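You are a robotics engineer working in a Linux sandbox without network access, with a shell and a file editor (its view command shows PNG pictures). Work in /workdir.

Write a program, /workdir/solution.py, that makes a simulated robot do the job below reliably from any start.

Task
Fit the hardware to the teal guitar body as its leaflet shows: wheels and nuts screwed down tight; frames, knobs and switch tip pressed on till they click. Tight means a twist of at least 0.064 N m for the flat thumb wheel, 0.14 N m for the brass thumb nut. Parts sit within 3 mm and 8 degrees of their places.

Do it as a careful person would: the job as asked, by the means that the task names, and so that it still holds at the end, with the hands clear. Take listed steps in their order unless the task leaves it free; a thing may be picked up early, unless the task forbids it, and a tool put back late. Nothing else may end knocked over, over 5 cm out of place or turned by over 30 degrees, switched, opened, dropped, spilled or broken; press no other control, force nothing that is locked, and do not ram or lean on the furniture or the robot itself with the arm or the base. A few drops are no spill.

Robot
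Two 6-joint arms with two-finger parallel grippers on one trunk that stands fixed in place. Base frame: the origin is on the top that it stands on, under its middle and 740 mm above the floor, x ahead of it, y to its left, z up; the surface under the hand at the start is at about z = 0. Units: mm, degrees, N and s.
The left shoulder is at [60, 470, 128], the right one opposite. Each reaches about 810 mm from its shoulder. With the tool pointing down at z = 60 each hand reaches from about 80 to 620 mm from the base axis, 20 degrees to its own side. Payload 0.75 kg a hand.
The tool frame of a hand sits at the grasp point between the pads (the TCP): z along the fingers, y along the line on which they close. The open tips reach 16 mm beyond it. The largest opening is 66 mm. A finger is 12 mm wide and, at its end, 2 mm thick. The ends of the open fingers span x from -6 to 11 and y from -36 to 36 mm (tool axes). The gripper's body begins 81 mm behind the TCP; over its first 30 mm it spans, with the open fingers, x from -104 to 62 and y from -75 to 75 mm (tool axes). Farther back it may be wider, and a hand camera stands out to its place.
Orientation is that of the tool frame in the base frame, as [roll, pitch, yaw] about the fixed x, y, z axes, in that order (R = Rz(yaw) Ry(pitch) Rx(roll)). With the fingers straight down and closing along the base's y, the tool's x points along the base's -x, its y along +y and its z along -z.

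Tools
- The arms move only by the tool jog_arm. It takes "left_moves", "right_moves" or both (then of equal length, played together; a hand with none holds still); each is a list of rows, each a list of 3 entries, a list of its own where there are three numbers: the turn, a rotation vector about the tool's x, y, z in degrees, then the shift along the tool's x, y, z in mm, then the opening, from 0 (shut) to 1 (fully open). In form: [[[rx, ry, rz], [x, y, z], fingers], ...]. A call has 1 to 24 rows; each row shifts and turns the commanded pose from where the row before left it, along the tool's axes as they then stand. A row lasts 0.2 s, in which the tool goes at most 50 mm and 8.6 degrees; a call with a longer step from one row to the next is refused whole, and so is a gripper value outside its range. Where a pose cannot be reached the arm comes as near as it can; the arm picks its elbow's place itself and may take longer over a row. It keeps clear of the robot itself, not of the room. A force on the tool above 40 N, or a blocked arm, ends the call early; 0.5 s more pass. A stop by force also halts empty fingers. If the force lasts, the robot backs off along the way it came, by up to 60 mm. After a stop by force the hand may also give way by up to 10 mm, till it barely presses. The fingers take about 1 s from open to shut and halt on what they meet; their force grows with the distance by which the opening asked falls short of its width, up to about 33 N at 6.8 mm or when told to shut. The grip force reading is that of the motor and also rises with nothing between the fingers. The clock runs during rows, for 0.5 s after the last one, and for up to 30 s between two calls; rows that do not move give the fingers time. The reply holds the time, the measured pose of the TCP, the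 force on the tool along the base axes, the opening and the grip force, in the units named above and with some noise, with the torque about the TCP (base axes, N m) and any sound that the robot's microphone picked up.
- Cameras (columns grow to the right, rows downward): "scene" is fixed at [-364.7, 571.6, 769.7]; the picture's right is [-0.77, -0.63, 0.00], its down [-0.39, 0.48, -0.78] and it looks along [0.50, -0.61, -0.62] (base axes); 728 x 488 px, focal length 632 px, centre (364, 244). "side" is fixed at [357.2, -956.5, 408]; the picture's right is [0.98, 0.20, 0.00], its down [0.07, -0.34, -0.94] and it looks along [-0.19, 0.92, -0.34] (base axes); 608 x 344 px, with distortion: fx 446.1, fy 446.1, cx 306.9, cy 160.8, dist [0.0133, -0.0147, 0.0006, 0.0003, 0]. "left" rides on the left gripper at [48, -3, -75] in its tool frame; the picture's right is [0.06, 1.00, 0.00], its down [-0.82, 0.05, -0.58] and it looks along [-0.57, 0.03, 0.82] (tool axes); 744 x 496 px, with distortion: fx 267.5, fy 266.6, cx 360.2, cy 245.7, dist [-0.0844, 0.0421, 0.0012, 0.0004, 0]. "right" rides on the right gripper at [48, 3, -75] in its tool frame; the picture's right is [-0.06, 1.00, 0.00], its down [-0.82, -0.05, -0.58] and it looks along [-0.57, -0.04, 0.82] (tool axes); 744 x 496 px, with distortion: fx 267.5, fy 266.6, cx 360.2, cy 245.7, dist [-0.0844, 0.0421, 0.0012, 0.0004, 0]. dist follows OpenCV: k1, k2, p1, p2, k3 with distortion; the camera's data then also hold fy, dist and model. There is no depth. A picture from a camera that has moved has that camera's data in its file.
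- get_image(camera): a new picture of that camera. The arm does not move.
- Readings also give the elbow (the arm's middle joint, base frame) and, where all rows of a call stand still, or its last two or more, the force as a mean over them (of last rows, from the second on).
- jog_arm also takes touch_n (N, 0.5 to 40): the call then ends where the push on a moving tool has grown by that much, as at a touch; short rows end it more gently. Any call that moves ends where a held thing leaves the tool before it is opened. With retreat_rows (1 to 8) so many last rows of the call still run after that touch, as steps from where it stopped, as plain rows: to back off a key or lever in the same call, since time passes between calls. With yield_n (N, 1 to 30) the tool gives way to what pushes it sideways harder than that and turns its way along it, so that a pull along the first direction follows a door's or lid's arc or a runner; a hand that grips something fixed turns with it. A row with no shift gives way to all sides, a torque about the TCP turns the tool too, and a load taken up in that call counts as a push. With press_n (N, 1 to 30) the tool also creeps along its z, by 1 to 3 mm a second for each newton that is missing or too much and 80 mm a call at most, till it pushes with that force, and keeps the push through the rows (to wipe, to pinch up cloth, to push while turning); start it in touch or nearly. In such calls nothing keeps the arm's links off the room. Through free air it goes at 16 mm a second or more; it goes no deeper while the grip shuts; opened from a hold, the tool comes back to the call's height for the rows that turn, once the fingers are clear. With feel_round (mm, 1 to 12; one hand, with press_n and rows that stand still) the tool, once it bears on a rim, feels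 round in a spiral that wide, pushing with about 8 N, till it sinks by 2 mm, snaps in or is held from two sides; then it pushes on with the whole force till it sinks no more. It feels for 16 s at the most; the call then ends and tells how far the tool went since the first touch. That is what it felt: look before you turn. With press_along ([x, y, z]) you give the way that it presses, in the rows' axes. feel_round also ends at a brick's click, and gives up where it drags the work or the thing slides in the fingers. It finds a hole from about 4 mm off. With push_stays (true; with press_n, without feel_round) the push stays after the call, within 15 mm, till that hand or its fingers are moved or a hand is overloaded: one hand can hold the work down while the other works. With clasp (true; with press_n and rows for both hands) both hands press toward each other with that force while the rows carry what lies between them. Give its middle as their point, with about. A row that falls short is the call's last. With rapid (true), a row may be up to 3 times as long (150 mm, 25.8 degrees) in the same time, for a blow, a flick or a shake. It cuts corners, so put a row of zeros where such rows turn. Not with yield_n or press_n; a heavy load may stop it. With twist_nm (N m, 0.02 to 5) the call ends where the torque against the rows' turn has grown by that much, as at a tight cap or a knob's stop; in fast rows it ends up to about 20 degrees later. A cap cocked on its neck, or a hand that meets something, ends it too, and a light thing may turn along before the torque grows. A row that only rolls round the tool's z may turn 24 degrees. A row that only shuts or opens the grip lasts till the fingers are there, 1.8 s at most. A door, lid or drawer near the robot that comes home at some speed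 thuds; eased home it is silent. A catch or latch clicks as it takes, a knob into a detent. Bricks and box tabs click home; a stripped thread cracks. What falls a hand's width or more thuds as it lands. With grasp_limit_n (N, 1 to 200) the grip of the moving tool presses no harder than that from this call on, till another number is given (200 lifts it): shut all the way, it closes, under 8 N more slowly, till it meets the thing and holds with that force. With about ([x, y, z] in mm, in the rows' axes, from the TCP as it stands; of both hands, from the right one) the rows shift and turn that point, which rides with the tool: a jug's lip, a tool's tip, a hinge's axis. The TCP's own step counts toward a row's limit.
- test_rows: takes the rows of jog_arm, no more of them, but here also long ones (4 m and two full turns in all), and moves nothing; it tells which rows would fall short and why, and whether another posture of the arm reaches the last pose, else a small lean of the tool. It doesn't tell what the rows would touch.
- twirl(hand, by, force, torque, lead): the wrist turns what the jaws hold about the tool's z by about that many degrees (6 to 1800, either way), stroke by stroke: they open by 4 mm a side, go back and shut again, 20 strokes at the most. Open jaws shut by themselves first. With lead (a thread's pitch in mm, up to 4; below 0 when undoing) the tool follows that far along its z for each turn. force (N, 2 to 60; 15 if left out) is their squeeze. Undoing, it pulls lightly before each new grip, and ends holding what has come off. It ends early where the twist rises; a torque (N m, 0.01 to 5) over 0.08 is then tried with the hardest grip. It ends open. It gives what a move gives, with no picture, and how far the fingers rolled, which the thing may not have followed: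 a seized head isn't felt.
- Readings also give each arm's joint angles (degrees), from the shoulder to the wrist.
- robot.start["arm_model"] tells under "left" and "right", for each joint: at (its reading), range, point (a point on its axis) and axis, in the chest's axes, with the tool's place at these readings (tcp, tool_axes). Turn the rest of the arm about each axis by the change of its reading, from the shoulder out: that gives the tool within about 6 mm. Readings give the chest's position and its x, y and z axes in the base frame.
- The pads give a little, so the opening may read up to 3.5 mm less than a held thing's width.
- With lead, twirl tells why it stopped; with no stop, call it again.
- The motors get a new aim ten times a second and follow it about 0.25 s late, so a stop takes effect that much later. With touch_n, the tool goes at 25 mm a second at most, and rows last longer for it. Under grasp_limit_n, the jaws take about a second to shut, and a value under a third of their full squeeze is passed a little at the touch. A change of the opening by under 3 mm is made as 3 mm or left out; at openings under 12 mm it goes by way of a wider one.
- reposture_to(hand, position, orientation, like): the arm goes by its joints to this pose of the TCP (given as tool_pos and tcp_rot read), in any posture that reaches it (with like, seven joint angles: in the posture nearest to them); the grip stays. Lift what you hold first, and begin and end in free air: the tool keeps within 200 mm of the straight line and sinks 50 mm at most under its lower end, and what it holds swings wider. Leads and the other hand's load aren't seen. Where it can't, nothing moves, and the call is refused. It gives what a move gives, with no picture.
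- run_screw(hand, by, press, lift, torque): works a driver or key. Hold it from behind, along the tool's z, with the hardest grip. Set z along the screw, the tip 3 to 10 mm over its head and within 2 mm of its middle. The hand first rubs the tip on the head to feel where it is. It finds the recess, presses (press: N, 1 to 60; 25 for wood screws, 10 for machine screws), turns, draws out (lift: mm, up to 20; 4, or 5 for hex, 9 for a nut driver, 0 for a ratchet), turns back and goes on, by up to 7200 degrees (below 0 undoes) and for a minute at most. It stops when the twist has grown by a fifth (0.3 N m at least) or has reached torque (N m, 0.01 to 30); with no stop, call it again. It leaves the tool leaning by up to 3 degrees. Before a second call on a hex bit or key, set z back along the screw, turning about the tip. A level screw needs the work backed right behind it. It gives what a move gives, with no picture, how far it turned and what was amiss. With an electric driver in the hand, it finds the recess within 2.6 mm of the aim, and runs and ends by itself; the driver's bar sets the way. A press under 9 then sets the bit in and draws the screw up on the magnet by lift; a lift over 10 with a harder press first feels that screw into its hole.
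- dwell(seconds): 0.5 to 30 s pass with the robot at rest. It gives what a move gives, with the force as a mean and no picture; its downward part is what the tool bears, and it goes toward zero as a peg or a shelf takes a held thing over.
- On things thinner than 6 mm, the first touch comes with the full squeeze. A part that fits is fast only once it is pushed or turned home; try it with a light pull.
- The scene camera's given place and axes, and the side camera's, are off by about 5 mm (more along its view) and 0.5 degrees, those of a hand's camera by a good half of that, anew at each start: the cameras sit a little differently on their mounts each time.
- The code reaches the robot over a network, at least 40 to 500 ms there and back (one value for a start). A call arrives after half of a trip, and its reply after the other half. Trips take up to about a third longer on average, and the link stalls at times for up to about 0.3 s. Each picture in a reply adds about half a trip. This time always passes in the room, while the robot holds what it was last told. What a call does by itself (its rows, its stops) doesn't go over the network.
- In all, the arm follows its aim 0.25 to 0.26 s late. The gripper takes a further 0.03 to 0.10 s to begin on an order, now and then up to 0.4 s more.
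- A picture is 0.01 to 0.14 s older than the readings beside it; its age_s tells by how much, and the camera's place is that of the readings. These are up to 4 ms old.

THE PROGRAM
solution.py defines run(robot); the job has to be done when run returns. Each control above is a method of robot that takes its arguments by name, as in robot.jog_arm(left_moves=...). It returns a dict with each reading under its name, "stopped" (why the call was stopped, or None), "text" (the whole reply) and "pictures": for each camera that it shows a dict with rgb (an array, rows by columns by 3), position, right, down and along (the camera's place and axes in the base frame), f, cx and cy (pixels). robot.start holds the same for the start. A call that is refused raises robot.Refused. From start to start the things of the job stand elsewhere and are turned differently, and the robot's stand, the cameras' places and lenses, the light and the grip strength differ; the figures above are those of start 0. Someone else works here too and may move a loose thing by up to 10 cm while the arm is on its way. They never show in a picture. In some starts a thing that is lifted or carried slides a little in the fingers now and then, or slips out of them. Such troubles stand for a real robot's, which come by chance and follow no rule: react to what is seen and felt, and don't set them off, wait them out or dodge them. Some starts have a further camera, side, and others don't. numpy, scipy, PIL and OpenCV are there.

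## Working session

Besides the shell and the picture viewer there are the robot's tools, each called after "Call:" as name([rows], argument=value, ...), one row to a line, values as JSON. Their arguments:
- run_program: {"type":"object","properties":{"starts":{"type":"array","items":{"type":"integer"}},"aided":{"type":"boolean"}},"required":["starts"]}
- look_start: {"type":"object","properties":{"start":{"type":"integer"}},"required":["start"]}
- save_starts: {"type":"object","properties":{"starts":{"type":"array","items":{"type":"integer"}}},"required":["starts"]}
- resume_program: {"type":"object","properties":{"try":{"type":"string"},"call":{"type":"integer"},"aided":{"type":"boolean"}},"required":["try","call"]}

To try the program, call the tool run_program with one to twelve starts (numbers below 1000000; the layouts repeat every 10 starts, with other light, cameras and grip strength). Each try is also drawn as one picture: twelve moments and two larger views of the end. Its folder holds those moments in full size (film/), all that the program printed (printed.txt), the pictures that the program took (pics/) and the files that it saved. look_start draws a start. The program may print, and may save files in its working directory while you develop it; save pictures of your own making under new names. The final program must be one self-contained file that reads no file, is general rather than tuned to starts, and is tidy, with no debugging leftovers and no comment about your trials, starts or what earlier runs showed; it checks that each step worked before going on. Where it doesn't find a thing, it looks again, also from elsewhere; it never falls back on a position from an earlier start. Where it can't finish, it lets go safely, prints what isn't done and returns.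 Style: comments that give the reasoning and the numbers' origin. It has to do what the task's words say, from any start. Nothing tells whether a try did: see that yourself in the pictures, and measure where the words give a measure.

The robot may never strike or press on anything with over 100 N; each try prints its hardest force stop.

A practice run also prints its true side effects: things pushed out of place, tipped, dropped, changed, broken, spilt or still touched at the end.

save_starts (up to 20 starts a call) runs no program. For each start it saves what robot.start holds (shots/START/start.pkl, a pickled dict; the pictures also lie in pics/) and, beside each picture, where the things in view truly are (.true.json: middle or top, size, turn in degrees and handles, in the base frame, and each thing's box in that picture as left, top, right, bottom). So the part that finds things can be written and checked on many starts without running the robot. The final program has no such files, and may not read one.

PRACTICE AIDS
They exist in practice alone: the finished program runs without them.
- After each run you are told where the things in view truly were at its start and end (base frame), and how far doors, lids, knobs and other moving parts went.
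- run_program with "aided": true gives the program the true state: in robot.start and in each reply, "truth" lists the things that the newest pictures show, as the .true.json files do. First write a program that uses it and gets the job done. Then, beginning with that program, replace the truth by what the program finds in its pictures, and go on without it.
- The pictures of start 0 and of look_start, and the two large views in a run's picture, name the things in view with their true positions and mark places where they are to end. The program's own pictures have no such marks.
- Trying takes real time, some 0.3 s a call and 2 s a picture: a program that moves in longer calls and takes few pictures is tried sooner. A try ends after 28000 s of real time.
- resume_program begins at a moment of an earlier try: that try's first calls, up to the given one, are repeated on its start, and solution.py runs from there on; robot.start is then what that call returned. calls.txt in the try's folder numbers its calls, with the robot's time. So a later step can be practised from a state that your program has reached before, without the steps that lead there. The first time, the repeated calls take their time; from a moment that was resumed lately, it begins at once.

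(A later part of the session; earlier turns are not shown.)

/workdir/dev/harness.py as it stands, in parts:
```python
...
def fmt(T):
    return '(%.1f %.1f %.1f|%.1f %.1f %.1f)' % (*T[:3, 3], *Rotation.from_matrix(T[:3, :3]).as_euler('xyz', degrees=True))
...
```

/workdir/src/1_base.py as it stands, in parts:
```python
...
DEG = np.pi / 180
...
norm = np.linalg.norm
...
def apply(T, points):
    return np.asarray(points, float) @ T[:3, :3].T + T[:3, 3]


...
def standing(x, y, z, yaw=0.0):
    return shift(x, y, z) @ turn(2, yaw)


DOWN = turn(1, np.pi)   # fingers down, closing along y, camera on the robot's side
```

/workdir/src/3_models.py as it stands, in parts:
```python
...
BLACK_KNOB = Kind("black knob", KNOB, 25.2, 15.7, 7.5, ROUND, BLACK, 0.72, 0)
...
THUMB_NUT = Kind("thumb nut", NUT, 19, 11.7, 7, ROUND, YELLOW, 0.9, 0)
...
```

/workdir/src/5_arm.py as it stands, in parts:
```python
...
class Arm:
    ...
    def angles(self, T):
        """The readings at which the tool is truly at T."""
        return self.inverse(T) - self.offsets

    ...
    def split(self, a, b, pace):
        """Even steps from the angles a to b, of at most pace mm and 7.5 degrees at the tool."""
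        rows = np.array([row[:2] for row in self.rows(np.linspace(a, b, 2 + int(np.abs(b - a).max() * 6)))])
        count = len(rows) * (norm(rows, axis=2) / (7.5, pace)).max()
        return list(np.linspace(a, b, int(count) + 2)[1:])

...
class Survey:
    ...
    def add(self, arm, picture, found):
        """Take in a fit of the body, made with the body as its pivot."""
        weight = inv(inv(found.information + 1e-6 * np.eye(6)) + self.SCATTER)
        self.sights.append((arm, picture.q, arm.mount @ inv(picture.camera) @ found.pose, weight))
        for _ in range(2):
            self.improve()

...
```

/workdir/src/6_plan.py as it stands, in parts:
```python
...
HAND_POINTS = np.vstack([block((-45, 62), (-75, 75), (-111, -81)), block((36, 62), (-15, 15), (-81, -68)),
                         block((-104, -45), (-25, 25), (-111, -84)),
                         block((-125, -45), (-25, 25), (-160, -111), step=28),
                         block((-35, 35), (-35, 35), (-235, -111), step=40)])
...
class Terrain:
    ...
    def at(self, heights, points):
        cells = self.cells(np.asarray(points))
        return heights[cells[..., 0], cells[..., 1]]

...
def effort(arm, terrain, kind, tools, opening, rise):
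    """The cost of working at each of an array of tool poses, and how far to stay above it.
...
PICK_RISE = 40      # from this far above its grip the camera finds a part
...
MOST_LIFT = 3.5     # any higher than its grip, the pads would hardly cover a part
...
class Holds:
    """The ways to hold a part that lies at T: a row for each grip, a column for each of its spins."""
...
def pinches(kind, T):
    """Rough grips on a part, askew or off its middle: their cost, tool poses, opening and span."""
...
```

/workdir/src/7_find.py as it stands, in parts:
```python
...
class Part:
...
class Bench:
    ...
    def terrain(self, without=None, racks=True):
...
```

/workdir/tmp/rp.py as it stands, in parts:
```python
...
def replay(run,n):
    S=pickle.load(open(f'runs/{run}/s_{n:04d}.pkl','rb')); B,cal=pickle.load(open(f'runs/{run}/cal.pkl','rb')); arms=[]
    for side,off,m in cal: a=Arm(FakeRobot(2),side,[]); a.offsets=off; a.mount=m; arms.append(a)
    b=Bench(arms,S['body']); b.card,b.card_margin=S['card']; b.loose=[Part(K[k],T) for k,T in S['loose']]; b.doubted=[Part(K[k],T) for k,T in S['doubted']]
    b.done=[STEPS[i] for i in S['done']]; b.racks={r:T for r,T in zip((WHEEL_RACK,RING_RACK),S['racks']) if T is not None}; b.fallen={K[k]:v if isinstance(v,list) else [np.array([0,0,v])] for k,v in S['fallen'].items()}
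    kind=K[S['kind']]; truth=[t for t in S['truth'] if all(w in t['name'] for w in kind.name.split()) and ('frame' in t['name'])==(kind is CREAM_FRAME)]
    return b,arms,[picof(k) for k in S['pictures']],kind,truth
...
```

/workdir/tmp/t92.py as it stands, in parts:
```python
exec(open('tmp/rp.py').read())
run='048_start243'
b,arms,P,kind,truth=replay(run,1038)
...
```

```bash
cd /workdir && sed -n 1,140p src/7_find.py; cat tmp/t81.py; cat tmp/ld.py
```

```text
# ---------------------------------------------------------------- finding the parts

class Mosaic:
    """The edges of many pictures, laid into a plan of the bench at any height.

    Only edges that truly lie at that height fall on the same spot in all the pictures.
    """

    CELL, BLUR = 1.5, 1.6
    SLANT = 1.2   # tangent of the steepest slant at which a picture is still used

    def __init__(self, pictures):
        self.pictures = pictures
        eyes = np.array([picture.camera[:3, 3] for picture in pictures])
        self.corner = (eyes[:, :2] - eyes[:, 2:]).min(0).clip((-100, -560), None)
        far = (eyes[:, :2] + eyes[:, 2:]).max(0).clip(None, (720, 560))
        self.size = tuple(((far - self.corner) / self.CELL).astype(int))
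        cells = np.stack(np.meshgrid(*[np.arange(2, n, 4) for n in self.size], indexing="ij"), -1)
        points = np.dstack([self.corner + cells * self.CELL, np.full(cells.shape[:2], 15)])
        views = sum(picture.shows(picture.pixels(points)) & self.steep(points - picture.camera[:3, 3])
                    for picture in pictures)
        self.views = cv2.resize(views.astype(np.float32), self.size[::-1]).clip(1, None)
        edges = []
        for picture, eye in zip(pictures, eyes):
            rays, strength = copy(picture).edge_rays()   # the copy takes its blurred images with it
            steep = self.steep(rays[:, 0])
            edges.append((np.tile(eye, (steep.sum(), 1, 1)), rays[steep, :, :2] / rays[steep, :, 2:],
                          strength[steep]))
        self.eyes, self.slants, self.strengths = map(np.concatenate, zip(*edges))

    def steep(self, rays):
        return norm(rays[..., :2], axis=-1) < -self.SLANT * rays[..., 2]

    def draw(self, points, steps, weights, size):
        """Two planes with the length of the edges in each cell, by their doubled direction angle."""
        cells = np.round(points / self.CELL).astype(int)
        inside = np.all((cells >= 0) & (cells < size), axis=1)
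        values = (weights * (steps @ (1, 1j)) ** 2 / (norm(steps, axis=1) + 1e-9))[inside]
        index = np.ravel_multi_index(cells[inside].T, size)
        return [np.bincount(index, part, np.prod(size)).reshape(size).astype(np.float32)
                for part in (values.real, values.imag)]

    def plan(self, height):
        ends = self.eyes[..., :2] + self.slants * (height - self.eyes[..., 2:]) - self.corner
        planes = self.draw(ends.mean(1), ends[:, 1] - ends[:, 0], self.strengths, self.size)
        planes = [cv2.GaussianBlur(plane / self.views, (0, 0), self.BLUR / self.CELL) for plane in planes]
        return [plane / (np.hypot(*planes) / 0.4).clip(1) for plane in planes]

    def matches(self, shape, rest, period, allowed, count):
        """The poses at which a shape, lying as in rest but shifted and turned, fits the edges best."""
        points, directions = shape.contour(apply(inv(rest), (0, 0, 1e4)), smallest=8)
        points, directions = apply(rest, points), directions @ rest[:3, :3].T
        height, depth = np.percentile(points[:, 2], 60), 3.5
        if lean(rest) > 0.1:   # on its side it has edges at all heights
            height, depth = min(height, points[:, 2].mean()), 9
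        top = np.abs(points[:, 2] - height) < depth
        points, directions = points[top], directions[top]
        sides, radius = np.eye(4)[side_of(points)], norm(points[:, :2], axis=1).max()
        half, planes, found = int(radius / self.CELL) + 2, self.plan(height), []
        for yaw in np.arange(0, max(period, 1e-3), min(3.5 / radius, 0.26)):
            at, along = (apply(turn(2, yaw), a)[:, :2] for a in (points, directions))
            pattern = self.draw(at + half * self.CELL, along, 1 / len(at), (2 * half + 1,) * 2)
            score = sum(cv2.filter2D(plane, -1, kernel, borderType=cv2.BORDER_CONSTANT)
                        for plane, kernel in zip(planes, pattern))
            peaks = np.argwhere((score > 0.1) & (score >= 0.9 * cv2.dilate(score, np.ones((5, 5)))))
            peaks = peaks[allowed(self.corner + peaks * self.CELL)]
            # One long edge can outdo a small part, so the two weakest of its four sides count.
            wanted = (along @ (1, 1j)) ** 2
            uv = (peaks[:, None] + at / self.CELL)[..., ::-1]
            each = lookup(planes[0], uv) * wanted.real + lookup(planes[1], uv) * wanted.imag
            merit = np.sort(each @ sides / sides.sum(0).clip(1), axis=1)[:, :2].mean(1)
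            found += [(merit[i], self.corner + peaks[i] * self.CELL, yaw) for i in np.argsort(-merit)[:200]]
        chosen = []
        for merit, at, yaw in sorted(found, key=lambda f: -f[0]):
            # A part on its side looks much the same from either end, so both ends get a chance.
            if all(norm(at - other) > 9 or abs(wrap(yaw - turned)) > 0.45 * period > 1.5
                   for other, turned in chosen):
                chosen.append((at, yaw))
            if len(chosen) == count:
                break
        return [standing(*at, 0, yaw) @ rest for at, yaw in chosen]

    def piles(self, point, margin):
        """A pile of coarse plans round a point for each of 12 directions, its corner and its cell."""
        first = ((point[:2] - 180 - self.corner) / self.CELL).astype(int).clip(0, np.array(self.size) - 1)
        area = np.s_[first[0]:first[0] + 240:2, first[1]:first[1] + 240:2]
        plans = [self.plan(height) for height in range(0, 100, 4)]
        piles = [np.dstack([cv2.dilate(np.cos(angle) * a + np.sin(angle) * b, np.ones((2, 2)))[area]
                            for a, b in plans]) for angle in np.arange(12) * np.pi / 6]
        piles = [np.pad((1000 * pile.clip(0)).astype(np.int16), np.c_[margin, margin]) for pile in piles]
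        return piles, np.r_[self.corner + first * self.CELL, 0], np.array([2 * self.CELL, 2 * self.CELL, 4])

    def leaning_matches(self, kind, point, count):
        """The poses near a point at which a part's top fits the edges best, at any height and slant."""
        margin = np.array([20, 20, 12])   # cells; the longest part reaches this far from its middle
        piles, corner, cell = self.piles(point, margin)
        points, directions = kind.shape.contour(np.array([0, 0, 1e4]), smallest=8)
        height = np.percentile(points[:, 2], 60)
        top = np.nonzero(np.abs(points[:, 2] - height) < 3.5)[0]
        points, directions = (a[top[::len(top) // 48 + 1]] for a in (points - (0, 0, height), directions))
        sides, size = side_of(points), piles[0].shape - 2 * margin
        tilts = [turn(0, a) @ turn(1, b) for a, b in grid((30 * DEG, 10 * DEG), (36 * DEG, 18 * DEG))]
        yaws = np.arange(0, 2 * np.pi / kind.spins, 5 * DEG)
        turns = [turn(2, yaw) @ tilt for yaw in yaws for tilt in tilts]
        merits, best_turn = np.zeros(size, np.int16), np.zeros(size, int)
        for number, R in enumerate(turns):
            cells = np.round(apply(R, points) / cell).astype(int) + margin
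            angles = np.angle((apply(R, directions)[:, :2] @ (1, 1j)) ** 2)
            sums = np.zeros((4, *size), np.int16)
            for side, pile, (i, j, k) in zip(sides, np.round(angles * 6 / np.pi).astype(int), cells):
                sums[side] += piles[pile][i:i + size[0], j:j + size[1], k:k + size[2]]
            sums //= np.bincount(sides).astype(np.int16)[:, None, None, None]
            merit = sums.sum(0, np.int16) + 2 * sums.min(0)
            best_turn[merit > merits] = number
            merits = np.maximum(merits, merit)
        for _ in range(count):
            at = np.unravel_index(merits.argmax(), size)
            yield shift(*corner + cell * at) @ turns[best_turn[at]] @ shift(z=-height)
            merits[tuple(slice(max(i - 2, 0), i + 3) for i in at)] = 0


def side_of(points):
    """On which of its four sides each point of an outline lies."""
    across = points[:, :2] / np.abs(points[:, :2]).max(0)
    return np.c_[across, -across].argmax(1)


def unexplained(picture, things):
    """A picture with the edges of known things masked."""
    masked = Picture(picture.lens, picture.camera)
    masked.free = picture.free.copy()
    for i, (shape, T) in enumerate(things):
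        points, _ = visible_edges(picture, shape, T, things[:i] + things[i + 1:])
        for u, v in picture.pixels(apply(T, points)):
            cv2.circle(masked.free, (round(u), round(v)), 3, 0, -1)
    return masked


exec(open('tmp/d1.py').read().split("if __name__")[0])
def one(run):
    cv2.setNumThreads(1); b,arms=bench(run); s=run[4:]+':'; t=time.time()
    for step in STEPS:
        s+=' '+''.join(w[0] for w in step.kind.name.split()).upper()[:2]+step.kind.name[-1]
        if not b.spare(step.kind): s+='MISSING'; b.done.append(step); continue
        for k in range(6):
            way,part=min(((plan(arms,b,p,step),p) for p in b.loose if p.kind is step.kind),key=lambda o:o[0].cost)
            if not np.isfinite(way.cost):
                way=plan_shove(arms,b,part,step)
                if way is None: s+=' STUCK'+fmt(part.pose); break
                s+=' SHOVE[%.0f,%.0f]'%tuple(part.pose[:2,3])
            s+=f'{way.arm.side[0]}{way.cost:.0f}'
            if way.purpose=='fit': break
            s+='>[%.0f,%.0f%s]'%(*way.goal[:2,3],'L' if lean(way.goal)>1 else ''); part.pose=way.goal
        b.loose.remove(part); b.done.append(step)
    return s+f' {time.time()-t:.0f}s'
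if __name__=='__main__':
    from multiprocessing import Pool
    print('\n'.join(Pool(2).map(one,SCANS)))
import pickle,glob,sys,time,os
os.chdir('/workdir')
for f in sorted(glob.glob('src/[0-9]*.py')): exec(compile(open(f).read(),f,'exec'))
exec(open('dev/harness.py').read())
class FakeRobot:
    def __init__(s,n=0): s.start=pickle.load(open(f'shots/{n}/start.pkl','rb'))
def log(run): return pickle.load(open(glob.glob(f'runs/{run}*/log.pkl')[0],'rb'))
def kept(run): return pickle.load(open(glob.glob(f'runs/{run}*/kept.pkl')[0],'rb'))
def picof(k):
    p=Picture(k['data'],k['camera']);f=k['free'];p.free=(255*(f if f.ndim==2 else np.unpackbits(f).reshape(p.free.shape))).astype(np.uint8);p.tool=k['tool'];p.q=k['q'];return p
def mont(ims, cols, name='tmp/a.png'):
    h=max(i.shape[0] for i in ims); ww=max(i.shape[1] for i in ims)
    M=np.zeros(((len(ims)+cols-1)//cols*h,cols*ww,3),np.uint8)
    for k,i in enumerate(ims): M[k//cols*h:k//cols*h+i.shape[0],k%cols*ww:k%cols*ww+i.shape[1]]=i
    cv2.imwrite(name,M)
FakeRobot.dwell=lambda s,**k:s.start
FakeRobot.get_image=lambda s,**k:s.start
SCANS=['017_start0']+[f'018_start{n}' for n in (11,2,13,4,15,6,17,8,19)]
def scanset(run):
    """pictures re-located with the final calibration, body, truth"""
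    import json
    B,cal=pickle.load(open(glob.glob(f'runs/{run}*/cal.pkl')[0],'rb')); arms={}
    n=int(run.split('start')[1])
    for side,off,m in cal: a=arms[side]=Arm(FakeRobot(n%20),side,[]); a.offsets=off; a.mount=m
    P=[];T={}
    for k in kept(run):
        for t in k['truth'] or []: T[(t['name'],tuple(t['centre']))]=t
        if k['tag']=='scene': continue
        p=picof(k); p.side=k['side']; p.tag=k['tag']; arms[p.side].locate(p); P.append(p)
    return P,B,list(T.values()),arms
```

```bash
cd /workdir; ls shots | tr '\n' ' '
```

```text
0 1 10 11 12 13 14 15 16 17 18 19 2 3 4 5 6 7 8 9 
```

```bash
cd /workdir && cat > tmp/t93.py <<'EOF'
exec(open('tmp/rp.py').read())
run='048_start243'
b,arms,P,kind,truth=replay(run,1038)
print([a.offsets/DEG for a in arms])
b.loose=[]
def can(kind,T):
    part=Part(kind,T); terrain=b.terrain(without=part)
    if any(np.isfinite(Holds(a,terrain,kind,T).cost).any() for a in arms): return '.'
    for price,tools,opening,span in pinches(kind,T):
        for a in arms:
            c,l=effort(a,terrain,kind,tools,opening,PICK_RISE)
            if (np.isfinite(c)&(l<MOST_LIFT)).any(): return 's'
    return '#'
import sys
for kind in (BLACK_KNOB,THUMB_NUT):
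    print(kind.name); xs=range(-60,141,10)
    for y in range(-300,1,15):
        print('%5d'%y,''.join(can(kind,standing(x,y,0,0)) for x in xs))
EOF
time python3 tmp/t93.py; python3 - <<'EOF'
import json,glob
for n in range(10):
    T={}
    for f in glob.glob(f'/workdir/shots/{n}/**/*.true.json',recursive=True):
        d=json.load(open(f)); d=d if isinstance(d,list) else d.get('things',d)
        for t in d:
            c=t.get('centre') or t.get('middle') or t.get('top')
            T[(t['name'],tuple(c))]=1
    print(n,[(k[0][:14],k[1][:2]) for k in T if k[1][0]<120])
EOF
```

```text
[array([-1.11, -1.27,  1.91,  1.15,  0.45, -0.95]), array([-0.01,  0.37, -1.31, -2.44, -0.12,  0.64])]
black knob
 -300 #s...................
 -285 #s...................
 -270 #s...................
 -255 #....................
 -240 ##...................
 -225 ##...................
 -210 ##s..................
 -195 ###..................
 -180 ###s.................
 -165 ####.................
 -150 ####s................
 -135 #####................
 -120 #####s...............
 -105 ######...............
  -90 ######s..............
  -75 #######..............
  -60 ########s............
  -45 ##########...........
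  -30 ###########..........
  -15 ###########s.........
    0 ###########s.........
thumb nut
 -300 ##...................
 -285 #s...................
 -270 ##...................
 -255 #....................
 -240 ##...................
 -225 ##...................
 -210 ###..................
 -195 ###..................
 -180 ####.................
 -165 ####.................
 -150 #####................
 -135 #####................
 -120 ######...............
 -105 ######...............
  -90 ######s..............
  -75 #######..............
  -60 ########s............
  -45 ##########...........
  -30 ###########..........
  -15 ###########s.........
    0 ############.........
0 [('silver pickup', (85.0, 195.0)), ('black tailpiec', (77.0, -309.0))]
1 [('brass thumb nu', (72.0, -254.0)), ('gold guitar kn', (47.0, -192.0))]
2 [('silver bridge', (71.0, -316.0)), ('cream pickup f', (109.0, -3.0))]
3 [('black guitar k', (9.0, -281.0)), ('black guitar k', (36.0, -175.0))]
4 [('silver pickup', (112.0, 203.0)), ('gold guitar kn', (118.0, -204.0)), ('gold guitar kn', (45.0, -307.0))]
5 []
6 [('silver bridge', (89.0, -123.0)), ('cream pickup f', (113.0, 111.0)), ('cream pickup f', (69.0, 235.0)), ('black guitar k', (27.0, -316.0))]
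7 [('black pickup', (29.0, 142.0)), ('brass thumb nu', (72.0, -223.0))]
8 [('silver pickup', (96.0, 89.0)), ('black pickup', (95.0, 297.0)), ('gold guitar kn', (27.0, -160.0)), ('black guitar k', (63.0, -291.0))]
9 [('silver pickup', (64.0, 274.0)), ('black pickup', (87.0, 90.0)), ('black tailpiec', (116.0, -132.0))]
real	0m23.343s
user	0m22.062s
sys	0m1.433s
```

```bash
cd /workdir && cat > tmp/t95.py <<'EOF'
exec(open('tmp/rp.py').read())
run='048_start243'
b,arms,P,kind,truth=replay(run,1038)
print([(p.kind.name,fmt(p.pose)) for p in b.loose],[(p.kind.name,fmt(p.pose)) for p in b.doubted],{k:fmt(T) for k,T in zip('wr',b.racks.values())}, fmt(b.body))
T0=standing(7,-112.3,0,0); part=Part(kind,T0)
full=b.terrain(without=part)
loose=b.loose; b.loose=[]; empty=b.terrain(without=part)
a=arms[0]
h=Holds(a,empty,kind,T0); c=h.cost.ravel(); T=h.tools.reshape(-1,4,4)
for i in np.argsort(c)[:12]:
    if np.isfinite(c[i]):
        pts=apply(T[i],HAND_POINTS); r=pts[:,2]-full.at(full.wide,pts); k=r.argmin()
        print(round(float(c[i]),1),fmt(T[i]@DOWN),np.round(a.angles(T[i][None])[0]/DEG),'room',round(r[k],1),pts[k].round(),HAND_POINTS[k].round(), 'lift',h.lift.ravel()[i].round(1))
im=(full.heights[100:400,250:560]*3).clip(0,255).astype(np.uint8)[::-1,::-1]
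cv2.imwrite('tmp/a.png',cv2.resize(im,None,fx=2,fy=2))
EOF
python3 tmp/t95.py; sed -n 140,330p src/7_find.py
```

```text
[('gold knob', '(128.0 -148.7 -0.1|0.1 -0.1 0.0)'), ('gold knob', '(281.7 -307.7 -0.1|-0.0 -0.1 0.0)')] [('switch tip', '(279.1 -393.0 6.2|-90.0 -0.0 13.9)'), ('black knob', '(32.0 -179.6 -0.0|-0.1 -0.1 -120.0)'), ('black knob', '(7.3 -113.1 -0.0|0.1 0.1 -0.0)')] {'w': '(376.4 -371.2 0.0|0.0 0.0 90.5)', 'r': '(441.0 291.6 0.0|0.0 0.0 86.7)'} (336.7 -66.4 42.0|0.0 0.0 -0.5)
7.5 (15.0 -114.4 17.0|0.0 -55.0 165.0) [  71.   24.  123.   64.   63. -142.] room -3.0 [ 113. -141.   13.] [ 62.   0. -81.] lift 1.4
7.5 (14.2 -116.4 17.0|0.0 -55.0 150.0) [  72.   19.  133.   79.   54. -145.] room -3.0 [ 121. -135.   13.] [ 62. -38. -81.] lift 1.4
7.8 (15.3 -112.3 17.0|0.0 -55.0 180.0) [  73.   29.  112.   53.   73. -141.] room -3.0 [ 117. -131.   13.] [ 62.  19. -81.] lift 1.4

def shown(picture, shape, T):
    """The share of a shape's edges that a picture can show."""
    points = shape.contour(apply(inv(T), picture.camera[:3, 3]))[0]
    seen = apply(inv(picture.camera) @ T, points)
    return np.mean((seen[:, 2] > 15) & picture.shows(picture.project(seen)))


def close_ups(pictures, shape, T):
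    """A shape's surroundings in the nearest pictures that show it."""
    rims = apply(T, corner_points(shape))
    near = sorted(pictures, key=lambda picture: norm(picture.camera[:3, 3] - rims.mean(0)))[:8]
    return [picture.window(rims) for picture in near if shown(picture, shape, T) > 0.75][:4]


def headings(pictures, kind, T):
    """The likeliest poses of a squat part on its side, of which a mosaic tells only where it lies."""
    centre, pictures = shift(*middle(kind, T)), close_ups(pictures, kind.shape, T)[:1]
    poses = [centre @ turn(2, yaw * DEG) @ inv(centre) @ T for yaw in range(0, 360, 12)]
    return search(pictures, kind.shape, poses, grid((6, 1), (6, 1), (0, 1)), keep=2) if pictures else []


def appraise(pictures, shape, T):
    """Fit a shape in each of its close-ups: its pose, mean support and the fits."""
    centre, fits = apply(T, corner_points(shape).mean(0)), []
    for picture in close_ups(pictures, shape, T):
        # Away from the guitar, where the arms were surveyed, a picture's pose is some mm off.
        start = search([picture], shape, [T], grid((5, 1), (5, 1), (0, 1)), keep=1)[0]
        fits.append((picture, fit([picture], shape, start, (2, 2, 0.7, 0.01, 0.01, 0.07), (),
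                                  (3, 2, 1.5), pivot=shift(*centre))))
    if not fits:
        return T, 0.0, []
    weights = np.array([f.support for _, f in fits]) + 1e-3
    step = np.average([to_vector(inv(T) @ f.pose) for _, f in fits], 0, weights ** 4)
    return T @ from_vector(step), weights.mean(), fits


def settled(pictures, kind, T, others):
    """The pose of a part that may lie at any height and slant, fitted in all its close-ups at once."""
    return fit(close_ups(pictures, kind.shape, T), kind.shape, T, (3, 3, 4, 0.15, 0.15, 0.08), others,
               (5, 4, 3, 2, 1.5), shift(*middle(kind, T))).pose


def pole_support(fits):
    """How well a fitted pickup's poles show, in the picture that shows them best."""
    poles = [fit([picture], POLES, f.pose, (0.5, 0.5, 0.3, 0.003, 0.003, 0.01), (), (2, 1.5))
             for picture, f in fits]
    return max([found.support for found in poles if found.count > 40], default=0)


def faces(pictures, kind, T):
    """A fallen pickup's pose, rolled about its length to where its sides and its poles fit best."""
    centre = shift(z=kind.height / 2)
    rolled = [T @ centre @ turn(1, angle * DEG) @ inv(centre) for angle in range(0, 360, 90)]
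    options = [appraise(pictures, PICKUP, shift(z=underside(kind, T) - underside(kind, P)) @ P)
               for P in rolled]
    return max(options, key=lambda option: option[1] + pole_support(option[2]) / 2)[0]


def tint(picture, shape, T):
    """A shape's colour against the wood round it, as logarithms: brightness, and blue over red."""
    rims = corner_points(shape)
    centre = rims.mean(0)
    inside = picture.pixels(apply(T, centre + 0.75 * (rims - centre)))
    around = picture.pixels(apply(T, centre) + along_circle(norm(rims - centre, axis=1).max() + 12, 0)[0])
    rgb, wood = (lookup(picture.fine, uv[picture.shows(uv) | ~picture.shows(uv).any()]) + 3
                 for uv in (inside, around))
    rgb = np.log(rgb / np.median(wood, 0))
    return np.percentile(rgb.mean(1), 35), np.median(rgb[:, 2] - rgb[:, 0])


def colour_gap(kind, fits):
    """How unlike the kind a fitted thing looks."""
    if kind.shape is PICKUP:
        if lean(fits[0][1].pose) > 45 * DEG:
            return 0.3
        if pole_support(fits) < 0.55:   # 0.85 or more if it is the right way up
            return 1.0
        # Glare can make a black cover bright, but never over half as bright as its steel poles.
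        poles = np.array([points.mean(0) for points, _ in PICKUP.marks])
        cover, steel = ([np.median(lookup(picture.fine, picture.pixels(apply(f.pose, points)))) + 3
                         for picture, f in fits] for points in (poles * (0, 1, 1), poles))
        return float((np.mean(np.divide(cover, steel)) > 0.7) != (kind is SILVER_PICKUP))
    tints = np.array([tint(picture, kind.shape, f.pose) for picture, f in fits])
    if kind is SWITCH_TIP:
        # Cream lies between the wood (0 to 0.06) and steel (over 0.4).  Upright, it shows its shady side.
        bright, blue = kind.colour if lean(fits[0][1].pose) > 45 * DEG else (0.1, 0.18)
        return 3 * abs(np.median(tints[:, 1]) - blue) + (tints[:, 0].max() < bright - 0.25)
    # Glare bleaches brass, so the yellowest view counts.
    return (0.3 * abs(tints[:, 0].mean().clip(BLACK[0], SILVER[0]) - kind.colour[0])
            + abs(tints[:, 1].min().clip(-0.3, 0.4) - np.clip(kind.colour[1], -0.3, 0.4)))


def teal_share(kind, fits):
    """How much of a fitted thing is the guitar's lacquer, seen between things that stand on it."""
    pieces = [corner_points(Shape([solid])) for solid in kind.shape.solids]
    inner = np.vstack([rims + 0.25 * (rims.mean(0) - rims) for rims in pieces])
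    rgb = np.vstack([lookup(picture.fine, picture.pixels(apply(f.pose, inner))) for picture, f in fits])
    return np.mean(tealness(*rgb.T) > 0.8)


def rests(kind, odd, fall):
    """The ways in which a part may lie: its pose, the turn after which it looks the same, its floor.

    The odd ones are turned over, half on a rack's edge and, if it has fallen from that high, on the guitar.
    """
    usual, period = np.eye(4), 0 if kind.spins == ROUND else 2 * np.pi / kind.spins
    if kind is SWITCH_TIP:
        usual, period = lying(kind), 2 * np.pi
    if not odd:
        return [(shift(z=z) @ usual, period, min(z, BOARD)) for z in {0, BOARD, BOARD + kind.perch}]
    # A small part that does not roll may also come to lie on the frames and the pickguard, or on
    # the pickups and the tailpiece.
    tops = BODY_HEIGHT + np.array((0, 10, 16) if period == 0 else (0,))
    ways = [(shift(z=z) @ usual, period, z) for z in tops]
    others = []
    if kind.shape is PICKUP and fall > 0:
        others = [(resting(kind, turn(1, np.pi)), np.pi), (lying(kind), np.pi)]
    if kind.spins == ROUND and kind.height > 5:
        others = [(np.eye(4), 0) if kind is SWITCH_TIP else (lying(kind), 2 * np.pi)]
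        ways += [(resting(kind, turn(0, angle * DEG) @ usual), 2 * np.pi, BOARD)
                 for angle in ((-20, 20) if kind is SWITCH_TIP else (18, 32))]
    ways += [(shift(z=z) @ other, period, z) for other, period in others for z in (0, BOARD, BODY_HEIGHT)]
    return [way for way in ways if fall > BODY_HEIGHT or way[2] < BODY_HEIGHT]


def levelled(kind, T):
    """A part's pose without a slant that moves its edges by too little to be trusted in a picture."""
    upright = standing(*middle(kind, T), heading(T)) @ shift(z=-kind.height / 2)
    rims = corner_points(kind.shape)
    return upright if norm(apply(T, rims) - apply(upright, rims), axis=1).max() < 3.3 else T


def spot(picture, kind, T, reach, floors):
    """Fit a part that lies within reach of the pose T, in a picture from close by.

    floors are the heights of what it may lie on; with more than one it may also be tilted.
    """
    centre, upright = shift(*middle(kind, T)), flat(T)
    if kind.spins < ROUND:
        fans = [np.arange(-0.6 * reach, 0.6 * reach + 1, 2)]
    elif upright:
        fans = [[0]]
    else:
        fan = np.arange(-90, 90, 10) if reach > 5 else np.zeros(1)
        fans = [fan, fan + 180]
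    lifts = np.subtract(floors, underside(kind, T)) if reach > 5 else [0]
    spin = 1e-4 if kind.spins == ROUND and upright else 0.1

    def refit(P, tilt):
        for _ in range(2):
            found = fit([picture], kind.shape, P, (4, 4, 1.2, tilt, tilt, spin),
                        pivot=shift(*middle(kind, P)))
            if upright and tilt < 0.1:
                break
            P = found.pose
        return found

    def merit(found):
        # A part on its side looks much the same from either end, and one picture hardly tells how
        # high it lies.  So it takes clear proof to turn it round, or to put it on another floor.
        turned = found.pose[:3, 2] @ T[:3, 2] < np.cos(35 * DEG)
        moved = len(floors) > 1 and abs(middle(kind, found.pose)[2] - centre[2, 3]) > 4.5
        return found.support - 0.1 * turned - 0.2 * moved

    starts = []
    for fan, z in product(fans, lifts):
        poses = [shift(z=z) @ centre @ turn(2, yaw * DEG) @ inv(centre) @ T for yaw in fan]
        starts += search([picture], kind.shape, poses, grid((reach, 0.8), (reach, 0.8), (0, 1)), keep=5)
    best = max((refit(start, 0.01) for start in starts), key=merit)
    if len(floors) > 1 and best.support < 0.75:
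        tilted = max((refit(start, 0.2) for start in starts), key=merit)
        best = tilted if merit(tilted) > merit(best) + 0.15 else best
    return best._replace(pose=levelled(kind, best.pose))


def squared(kind, grip):
    """A part's pose in the tool's axes once the jaws have squared it up and centred it."""
    centre, axes = middle(kind, grip), grip[:3, :3].T
    across = max([*axes, *-axes], key=lambda axis: axis[1])
    if kind.spins == ROUND:
        across = (0, 1, 0) - axes[2, 1] * axes[2]
    righting = Rotation.align_vectors([(0, 1, 0)], [across])[0].as_matrix()
    return pose(righting, centre * (1, 0, 1)) @ shift(*-centre) @ grip


def spot_in_hand(pictures, kind, grip):
    """Fit a held part, in the tool's axes.  It can only slide down, or turn about the closing line."""
    down = -pictures[-1].tool[2, :3]
    pads = shift(*PAD) @ turn(1, np.arctan2(down[0], down[2]))
    pictures = [copy(picture) for picture in pictures]
```

```bash
cd /workdir && cat > tmp/moves.py <<'EOF'
import glob,re,json,numpy as np
init={}
for n in range(10):
    T=set()
    for f in glob.glob(f'shots/{n}/**/*.true.json',recursive=True):
        d=json.load(open(f)); d=d if isinstance(d,list) else d.get('things',d)
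        for t in d: T.add(tuple((t.get('centre') or t.get('middle') or t.get('top'))[:2]))
    init[n]=np.array(list(T))
runs=0;out=[]
for f in sorted(glob.glob('runs/0[2-4]*_start*/notes.txt')):
    r=f.split('/')[1]; n=int(r.split('start')[1]); L=[l for l in open(f).read().split('\n') if not re.match(r'\[\d+\]    ',l)]
    if not any('T[' in l for l in L): continue
    runs+=1
    for i,l in enumerate(L):
        m=re.match(r'\[(\d+)\] plan ([a-z ]+) (left|right) \S+ \((\S+) (\S+) ',l)
        if not m: continue
        p=np.array([float(m[4]),float(m[5])]); d=np.linalg.norm(init[n%10]-p,axis=1)
        if d.min()>16: continue
        p0=init[n%10][d.argmin()]
        nxt=L[i+1:i+5]
        if any('shut' in x for x in nxt[:3]): continue
        s=[x for x in nxt if ' seek ' in x]
        if not s: continue
        ts=np.array([[float(a),float(b)] for a,b in re.findall(r'T\[(\S+), (\S+)\]',s[0])])
        if not len(ts): continue
        new=[t for t in ts if np.linalg.norm(init[n%10]-t,axis=1).min()>5 and np.linalg.norm(t-p0)<115]
        if new and np.linalg.norm(ts-p0,axis=1).min()>5:
            t=min(new,key=lambda t:np.linalg.norm(t-p0)); out.append((n,m[2],p0,t)); print(r,m[1],m[2],p0,t,round(np.linalg.norm(t-p0)),round(np.degrees(np.arctan2(*(t-p0)[::-1]))))
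print(runs,len(out))
EOF
python3 tmp/moves.py; sed -n 1,25p tmp/d1.py
```

```text
021_start4 434 tailpiece [ 552. -360.] [ 618. -287.] 98 48
021_start7 132 silver pickup [244. 285.] [220. 339.] 59 114
022_start21 918 black knob [ 521. -364.] [ 482. -431.] 78 -120
022_start25 162 black pickup [317. 393.] [375. 427.] 67 30
023_start33 426 tailpiece [ 242. -353.] [ 161. -318.] 88 157
023_start39 869 gold knob [ 257. -292.] [ 200. -283.] 58 171
023_start41 132 silver pickup [317. 229.] [375. 253.] 63 22
023_start46 607 thumb nut [ 516. -291.] [ 532. -359.] 70 -77
024_start33 180 black pickup [259. 302.] [320. 355.] 81 41
025_start64 471 thumb nut [ 437. -433.] [ 377. -375.] 83 136
025_start72 201 pickup frame [276. 237.] [304. 289.] 59 62
025_start73 443 bridge [ 537. -322.] [ 517. -371.] 53 -112
025_start75 228 pickup frame [585. 360.] [666. 384.] 84 17
025_start77 160 black pickup [ 29. 142.] [-10. 200.] 70 124
025_start78 261 pickup frame [375. 327.] [328. 309.] 50 -159
026_start75 525 thumb nut [ 333. -442.] [ 266. -436.] 67 175
026_start75 529 thumb nut [ 333. -442.] [ 266. -436.] 67 175
026_start82 162 black pickup [390. 264.] [390. 342.] 78 90
026_start83 466 tailpiece [ 242. -353.] [ 184. -332.] 62 160
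027_start82 451 tailpiece [ 250. -329.] [ 195. -338.] 56 -171
027_start91 232 pickup frame [558. 315.] [605. 403.] 100 62
027_start96 440 tailpiece [ 322. -268.] [ 409. -269.] 87 -1
028_start101 413 tailpiece [ 255. -274.] [ 199. -356.] 99 -124
028_start104 453 bridge [ 294. -290.] [ 216. -327.] 86 -155
028_start108 269 pickup frame [375. 327.] [285. 329.] 90 179
029_start111 432 tailpiece [ 255. -274.] [ 225. -343.] 75 -113
029_start123 167 black pickup [259. 302.] [307. 366.] 80 53
030_start130 132 silver pickup [ 85. 195.] [ 73. 137.] 59 -102
030_start133 305 pickup frame [345. 242.] [289. 237.] 56 -175
030_start136 1019 thumb nut [ 516. -291.] [ 522. -296.] 8 -40
030_start136 1037 thumb nut [ 516. -291.] [ 522. -296.] 8 -40
030_start136 1055 thumb nut [ 516. -291.] [ 522. -296.] 8 -40
030_start138 1350 black knob [ 172. -267.] [ 101. -227.] 81 151
031_start130 341 pickup frame [315. 328.] [318. 408.] 80 88
031_start133 132 silver pickup [136. 221.] [ 70. 239.] 68 165
031_start134 300 pickup frame [354. 309.] [304. 327.] 53 160
031_start135 273 pickup frame [147. 273.] [ 63. 292.] 86 167
034_start148 132 silver pickup [96. 89.] [140. 136.] 64 47
036_start172 315 pickup frame [276. 237.] [353. 270.] 84 23
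036_start174 590 pickup frame [354. 309.] [342. 341.] 34 111
036_start177 2284 black knob [ 189. -380.] [ 248. -303.] 97 53
036_start178 716 pickup frame [375. 327.] [339. 365.] 52 133
040_start191 132 silver pickup [317. 229.] [375. 301.] 92 51
040_start196 295 silver pickup [227. 369.] [187. 325.] 59 -132
044_start221 169 black pickup [203. 268.] [156. 238.] 56 -147
044_start226 442 thumb wheel [ 416. -339.] [ 517. -351.] 102 -7
044_start228 266 pickup frame [262. 274.] [293. 319.] 55 55
048_start243 945 black knob [  36. -175.] [  10. -108.] 72 111
048_start251 167 black pickup [203. 268.] [169. 319.] 61 124
126 49
exec(open('tmp/ld.py').read())
Arm.allows=lambda s,T:True
def bench(run):
    B,cal=pickle.load(open(glob.glob(f'runs/{run}*/cal.pkl')[0],'rb')); arms=[]
    for side,off,m in cal: a=Arm(FakeRobot(0),side,[]); a.offsets=off; a.mount=m; arms.append(a)
    b=Bench(arms,B); card,parts,racks=pickle.load(open(f'tmp/bench_{run}.pkl','rb')); b.card,b.card_margin=card,10
    K={k.name:k for k in KINDS}; b.loose=[Part(K[n],p) for n,p in parts]; b.racks=dict(zip((WHEEL_RACK,RING_RACK),racks))
    return b,arms
if __name__=='__main__':
  for run in SCANS:
    b,arms=bench(run); print(run[4:], ' '.join(''.join(w[0] for w in p.kind.name.split()).upper()+'(%.0f,%.0f,%.0f|%.0f)'%(*p.pose[:3,3],heading(p.pose)/DEG) for p in b.loose), 'racks',*[fmt(T) for T in b.racks.values()])
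  b,arms=bench('018_start4'); tip=[p for p in b.loose if p.kind is SWITCH_TIP][0]; print(fmt(tip.pose))
  tip.pose=pose(Rotation.from_euler('xyz',[90,0,-45.2],degrees=True).as_matrix(),(362.8,-413.7,12.2))
  h=holds(arms[0],b.terrain(without=tip),SWITCH_TIP,tip.pose); print(np.isfinite(h.cost).sum(), h.cost.min())
  b.loose.append(Part(THUMB_NUT,pose(Rotation.from_euler('xyz',[-90,-15,-78.5],degrees=True).as_matrix(),(328.2,-411.5,9.3))))
  h=holds(arms[0],b.terrain(without=tip),SWITCH_TIP,tip.pose); print(np.isfinite(h.cost).sum(), h.cost.min())
```

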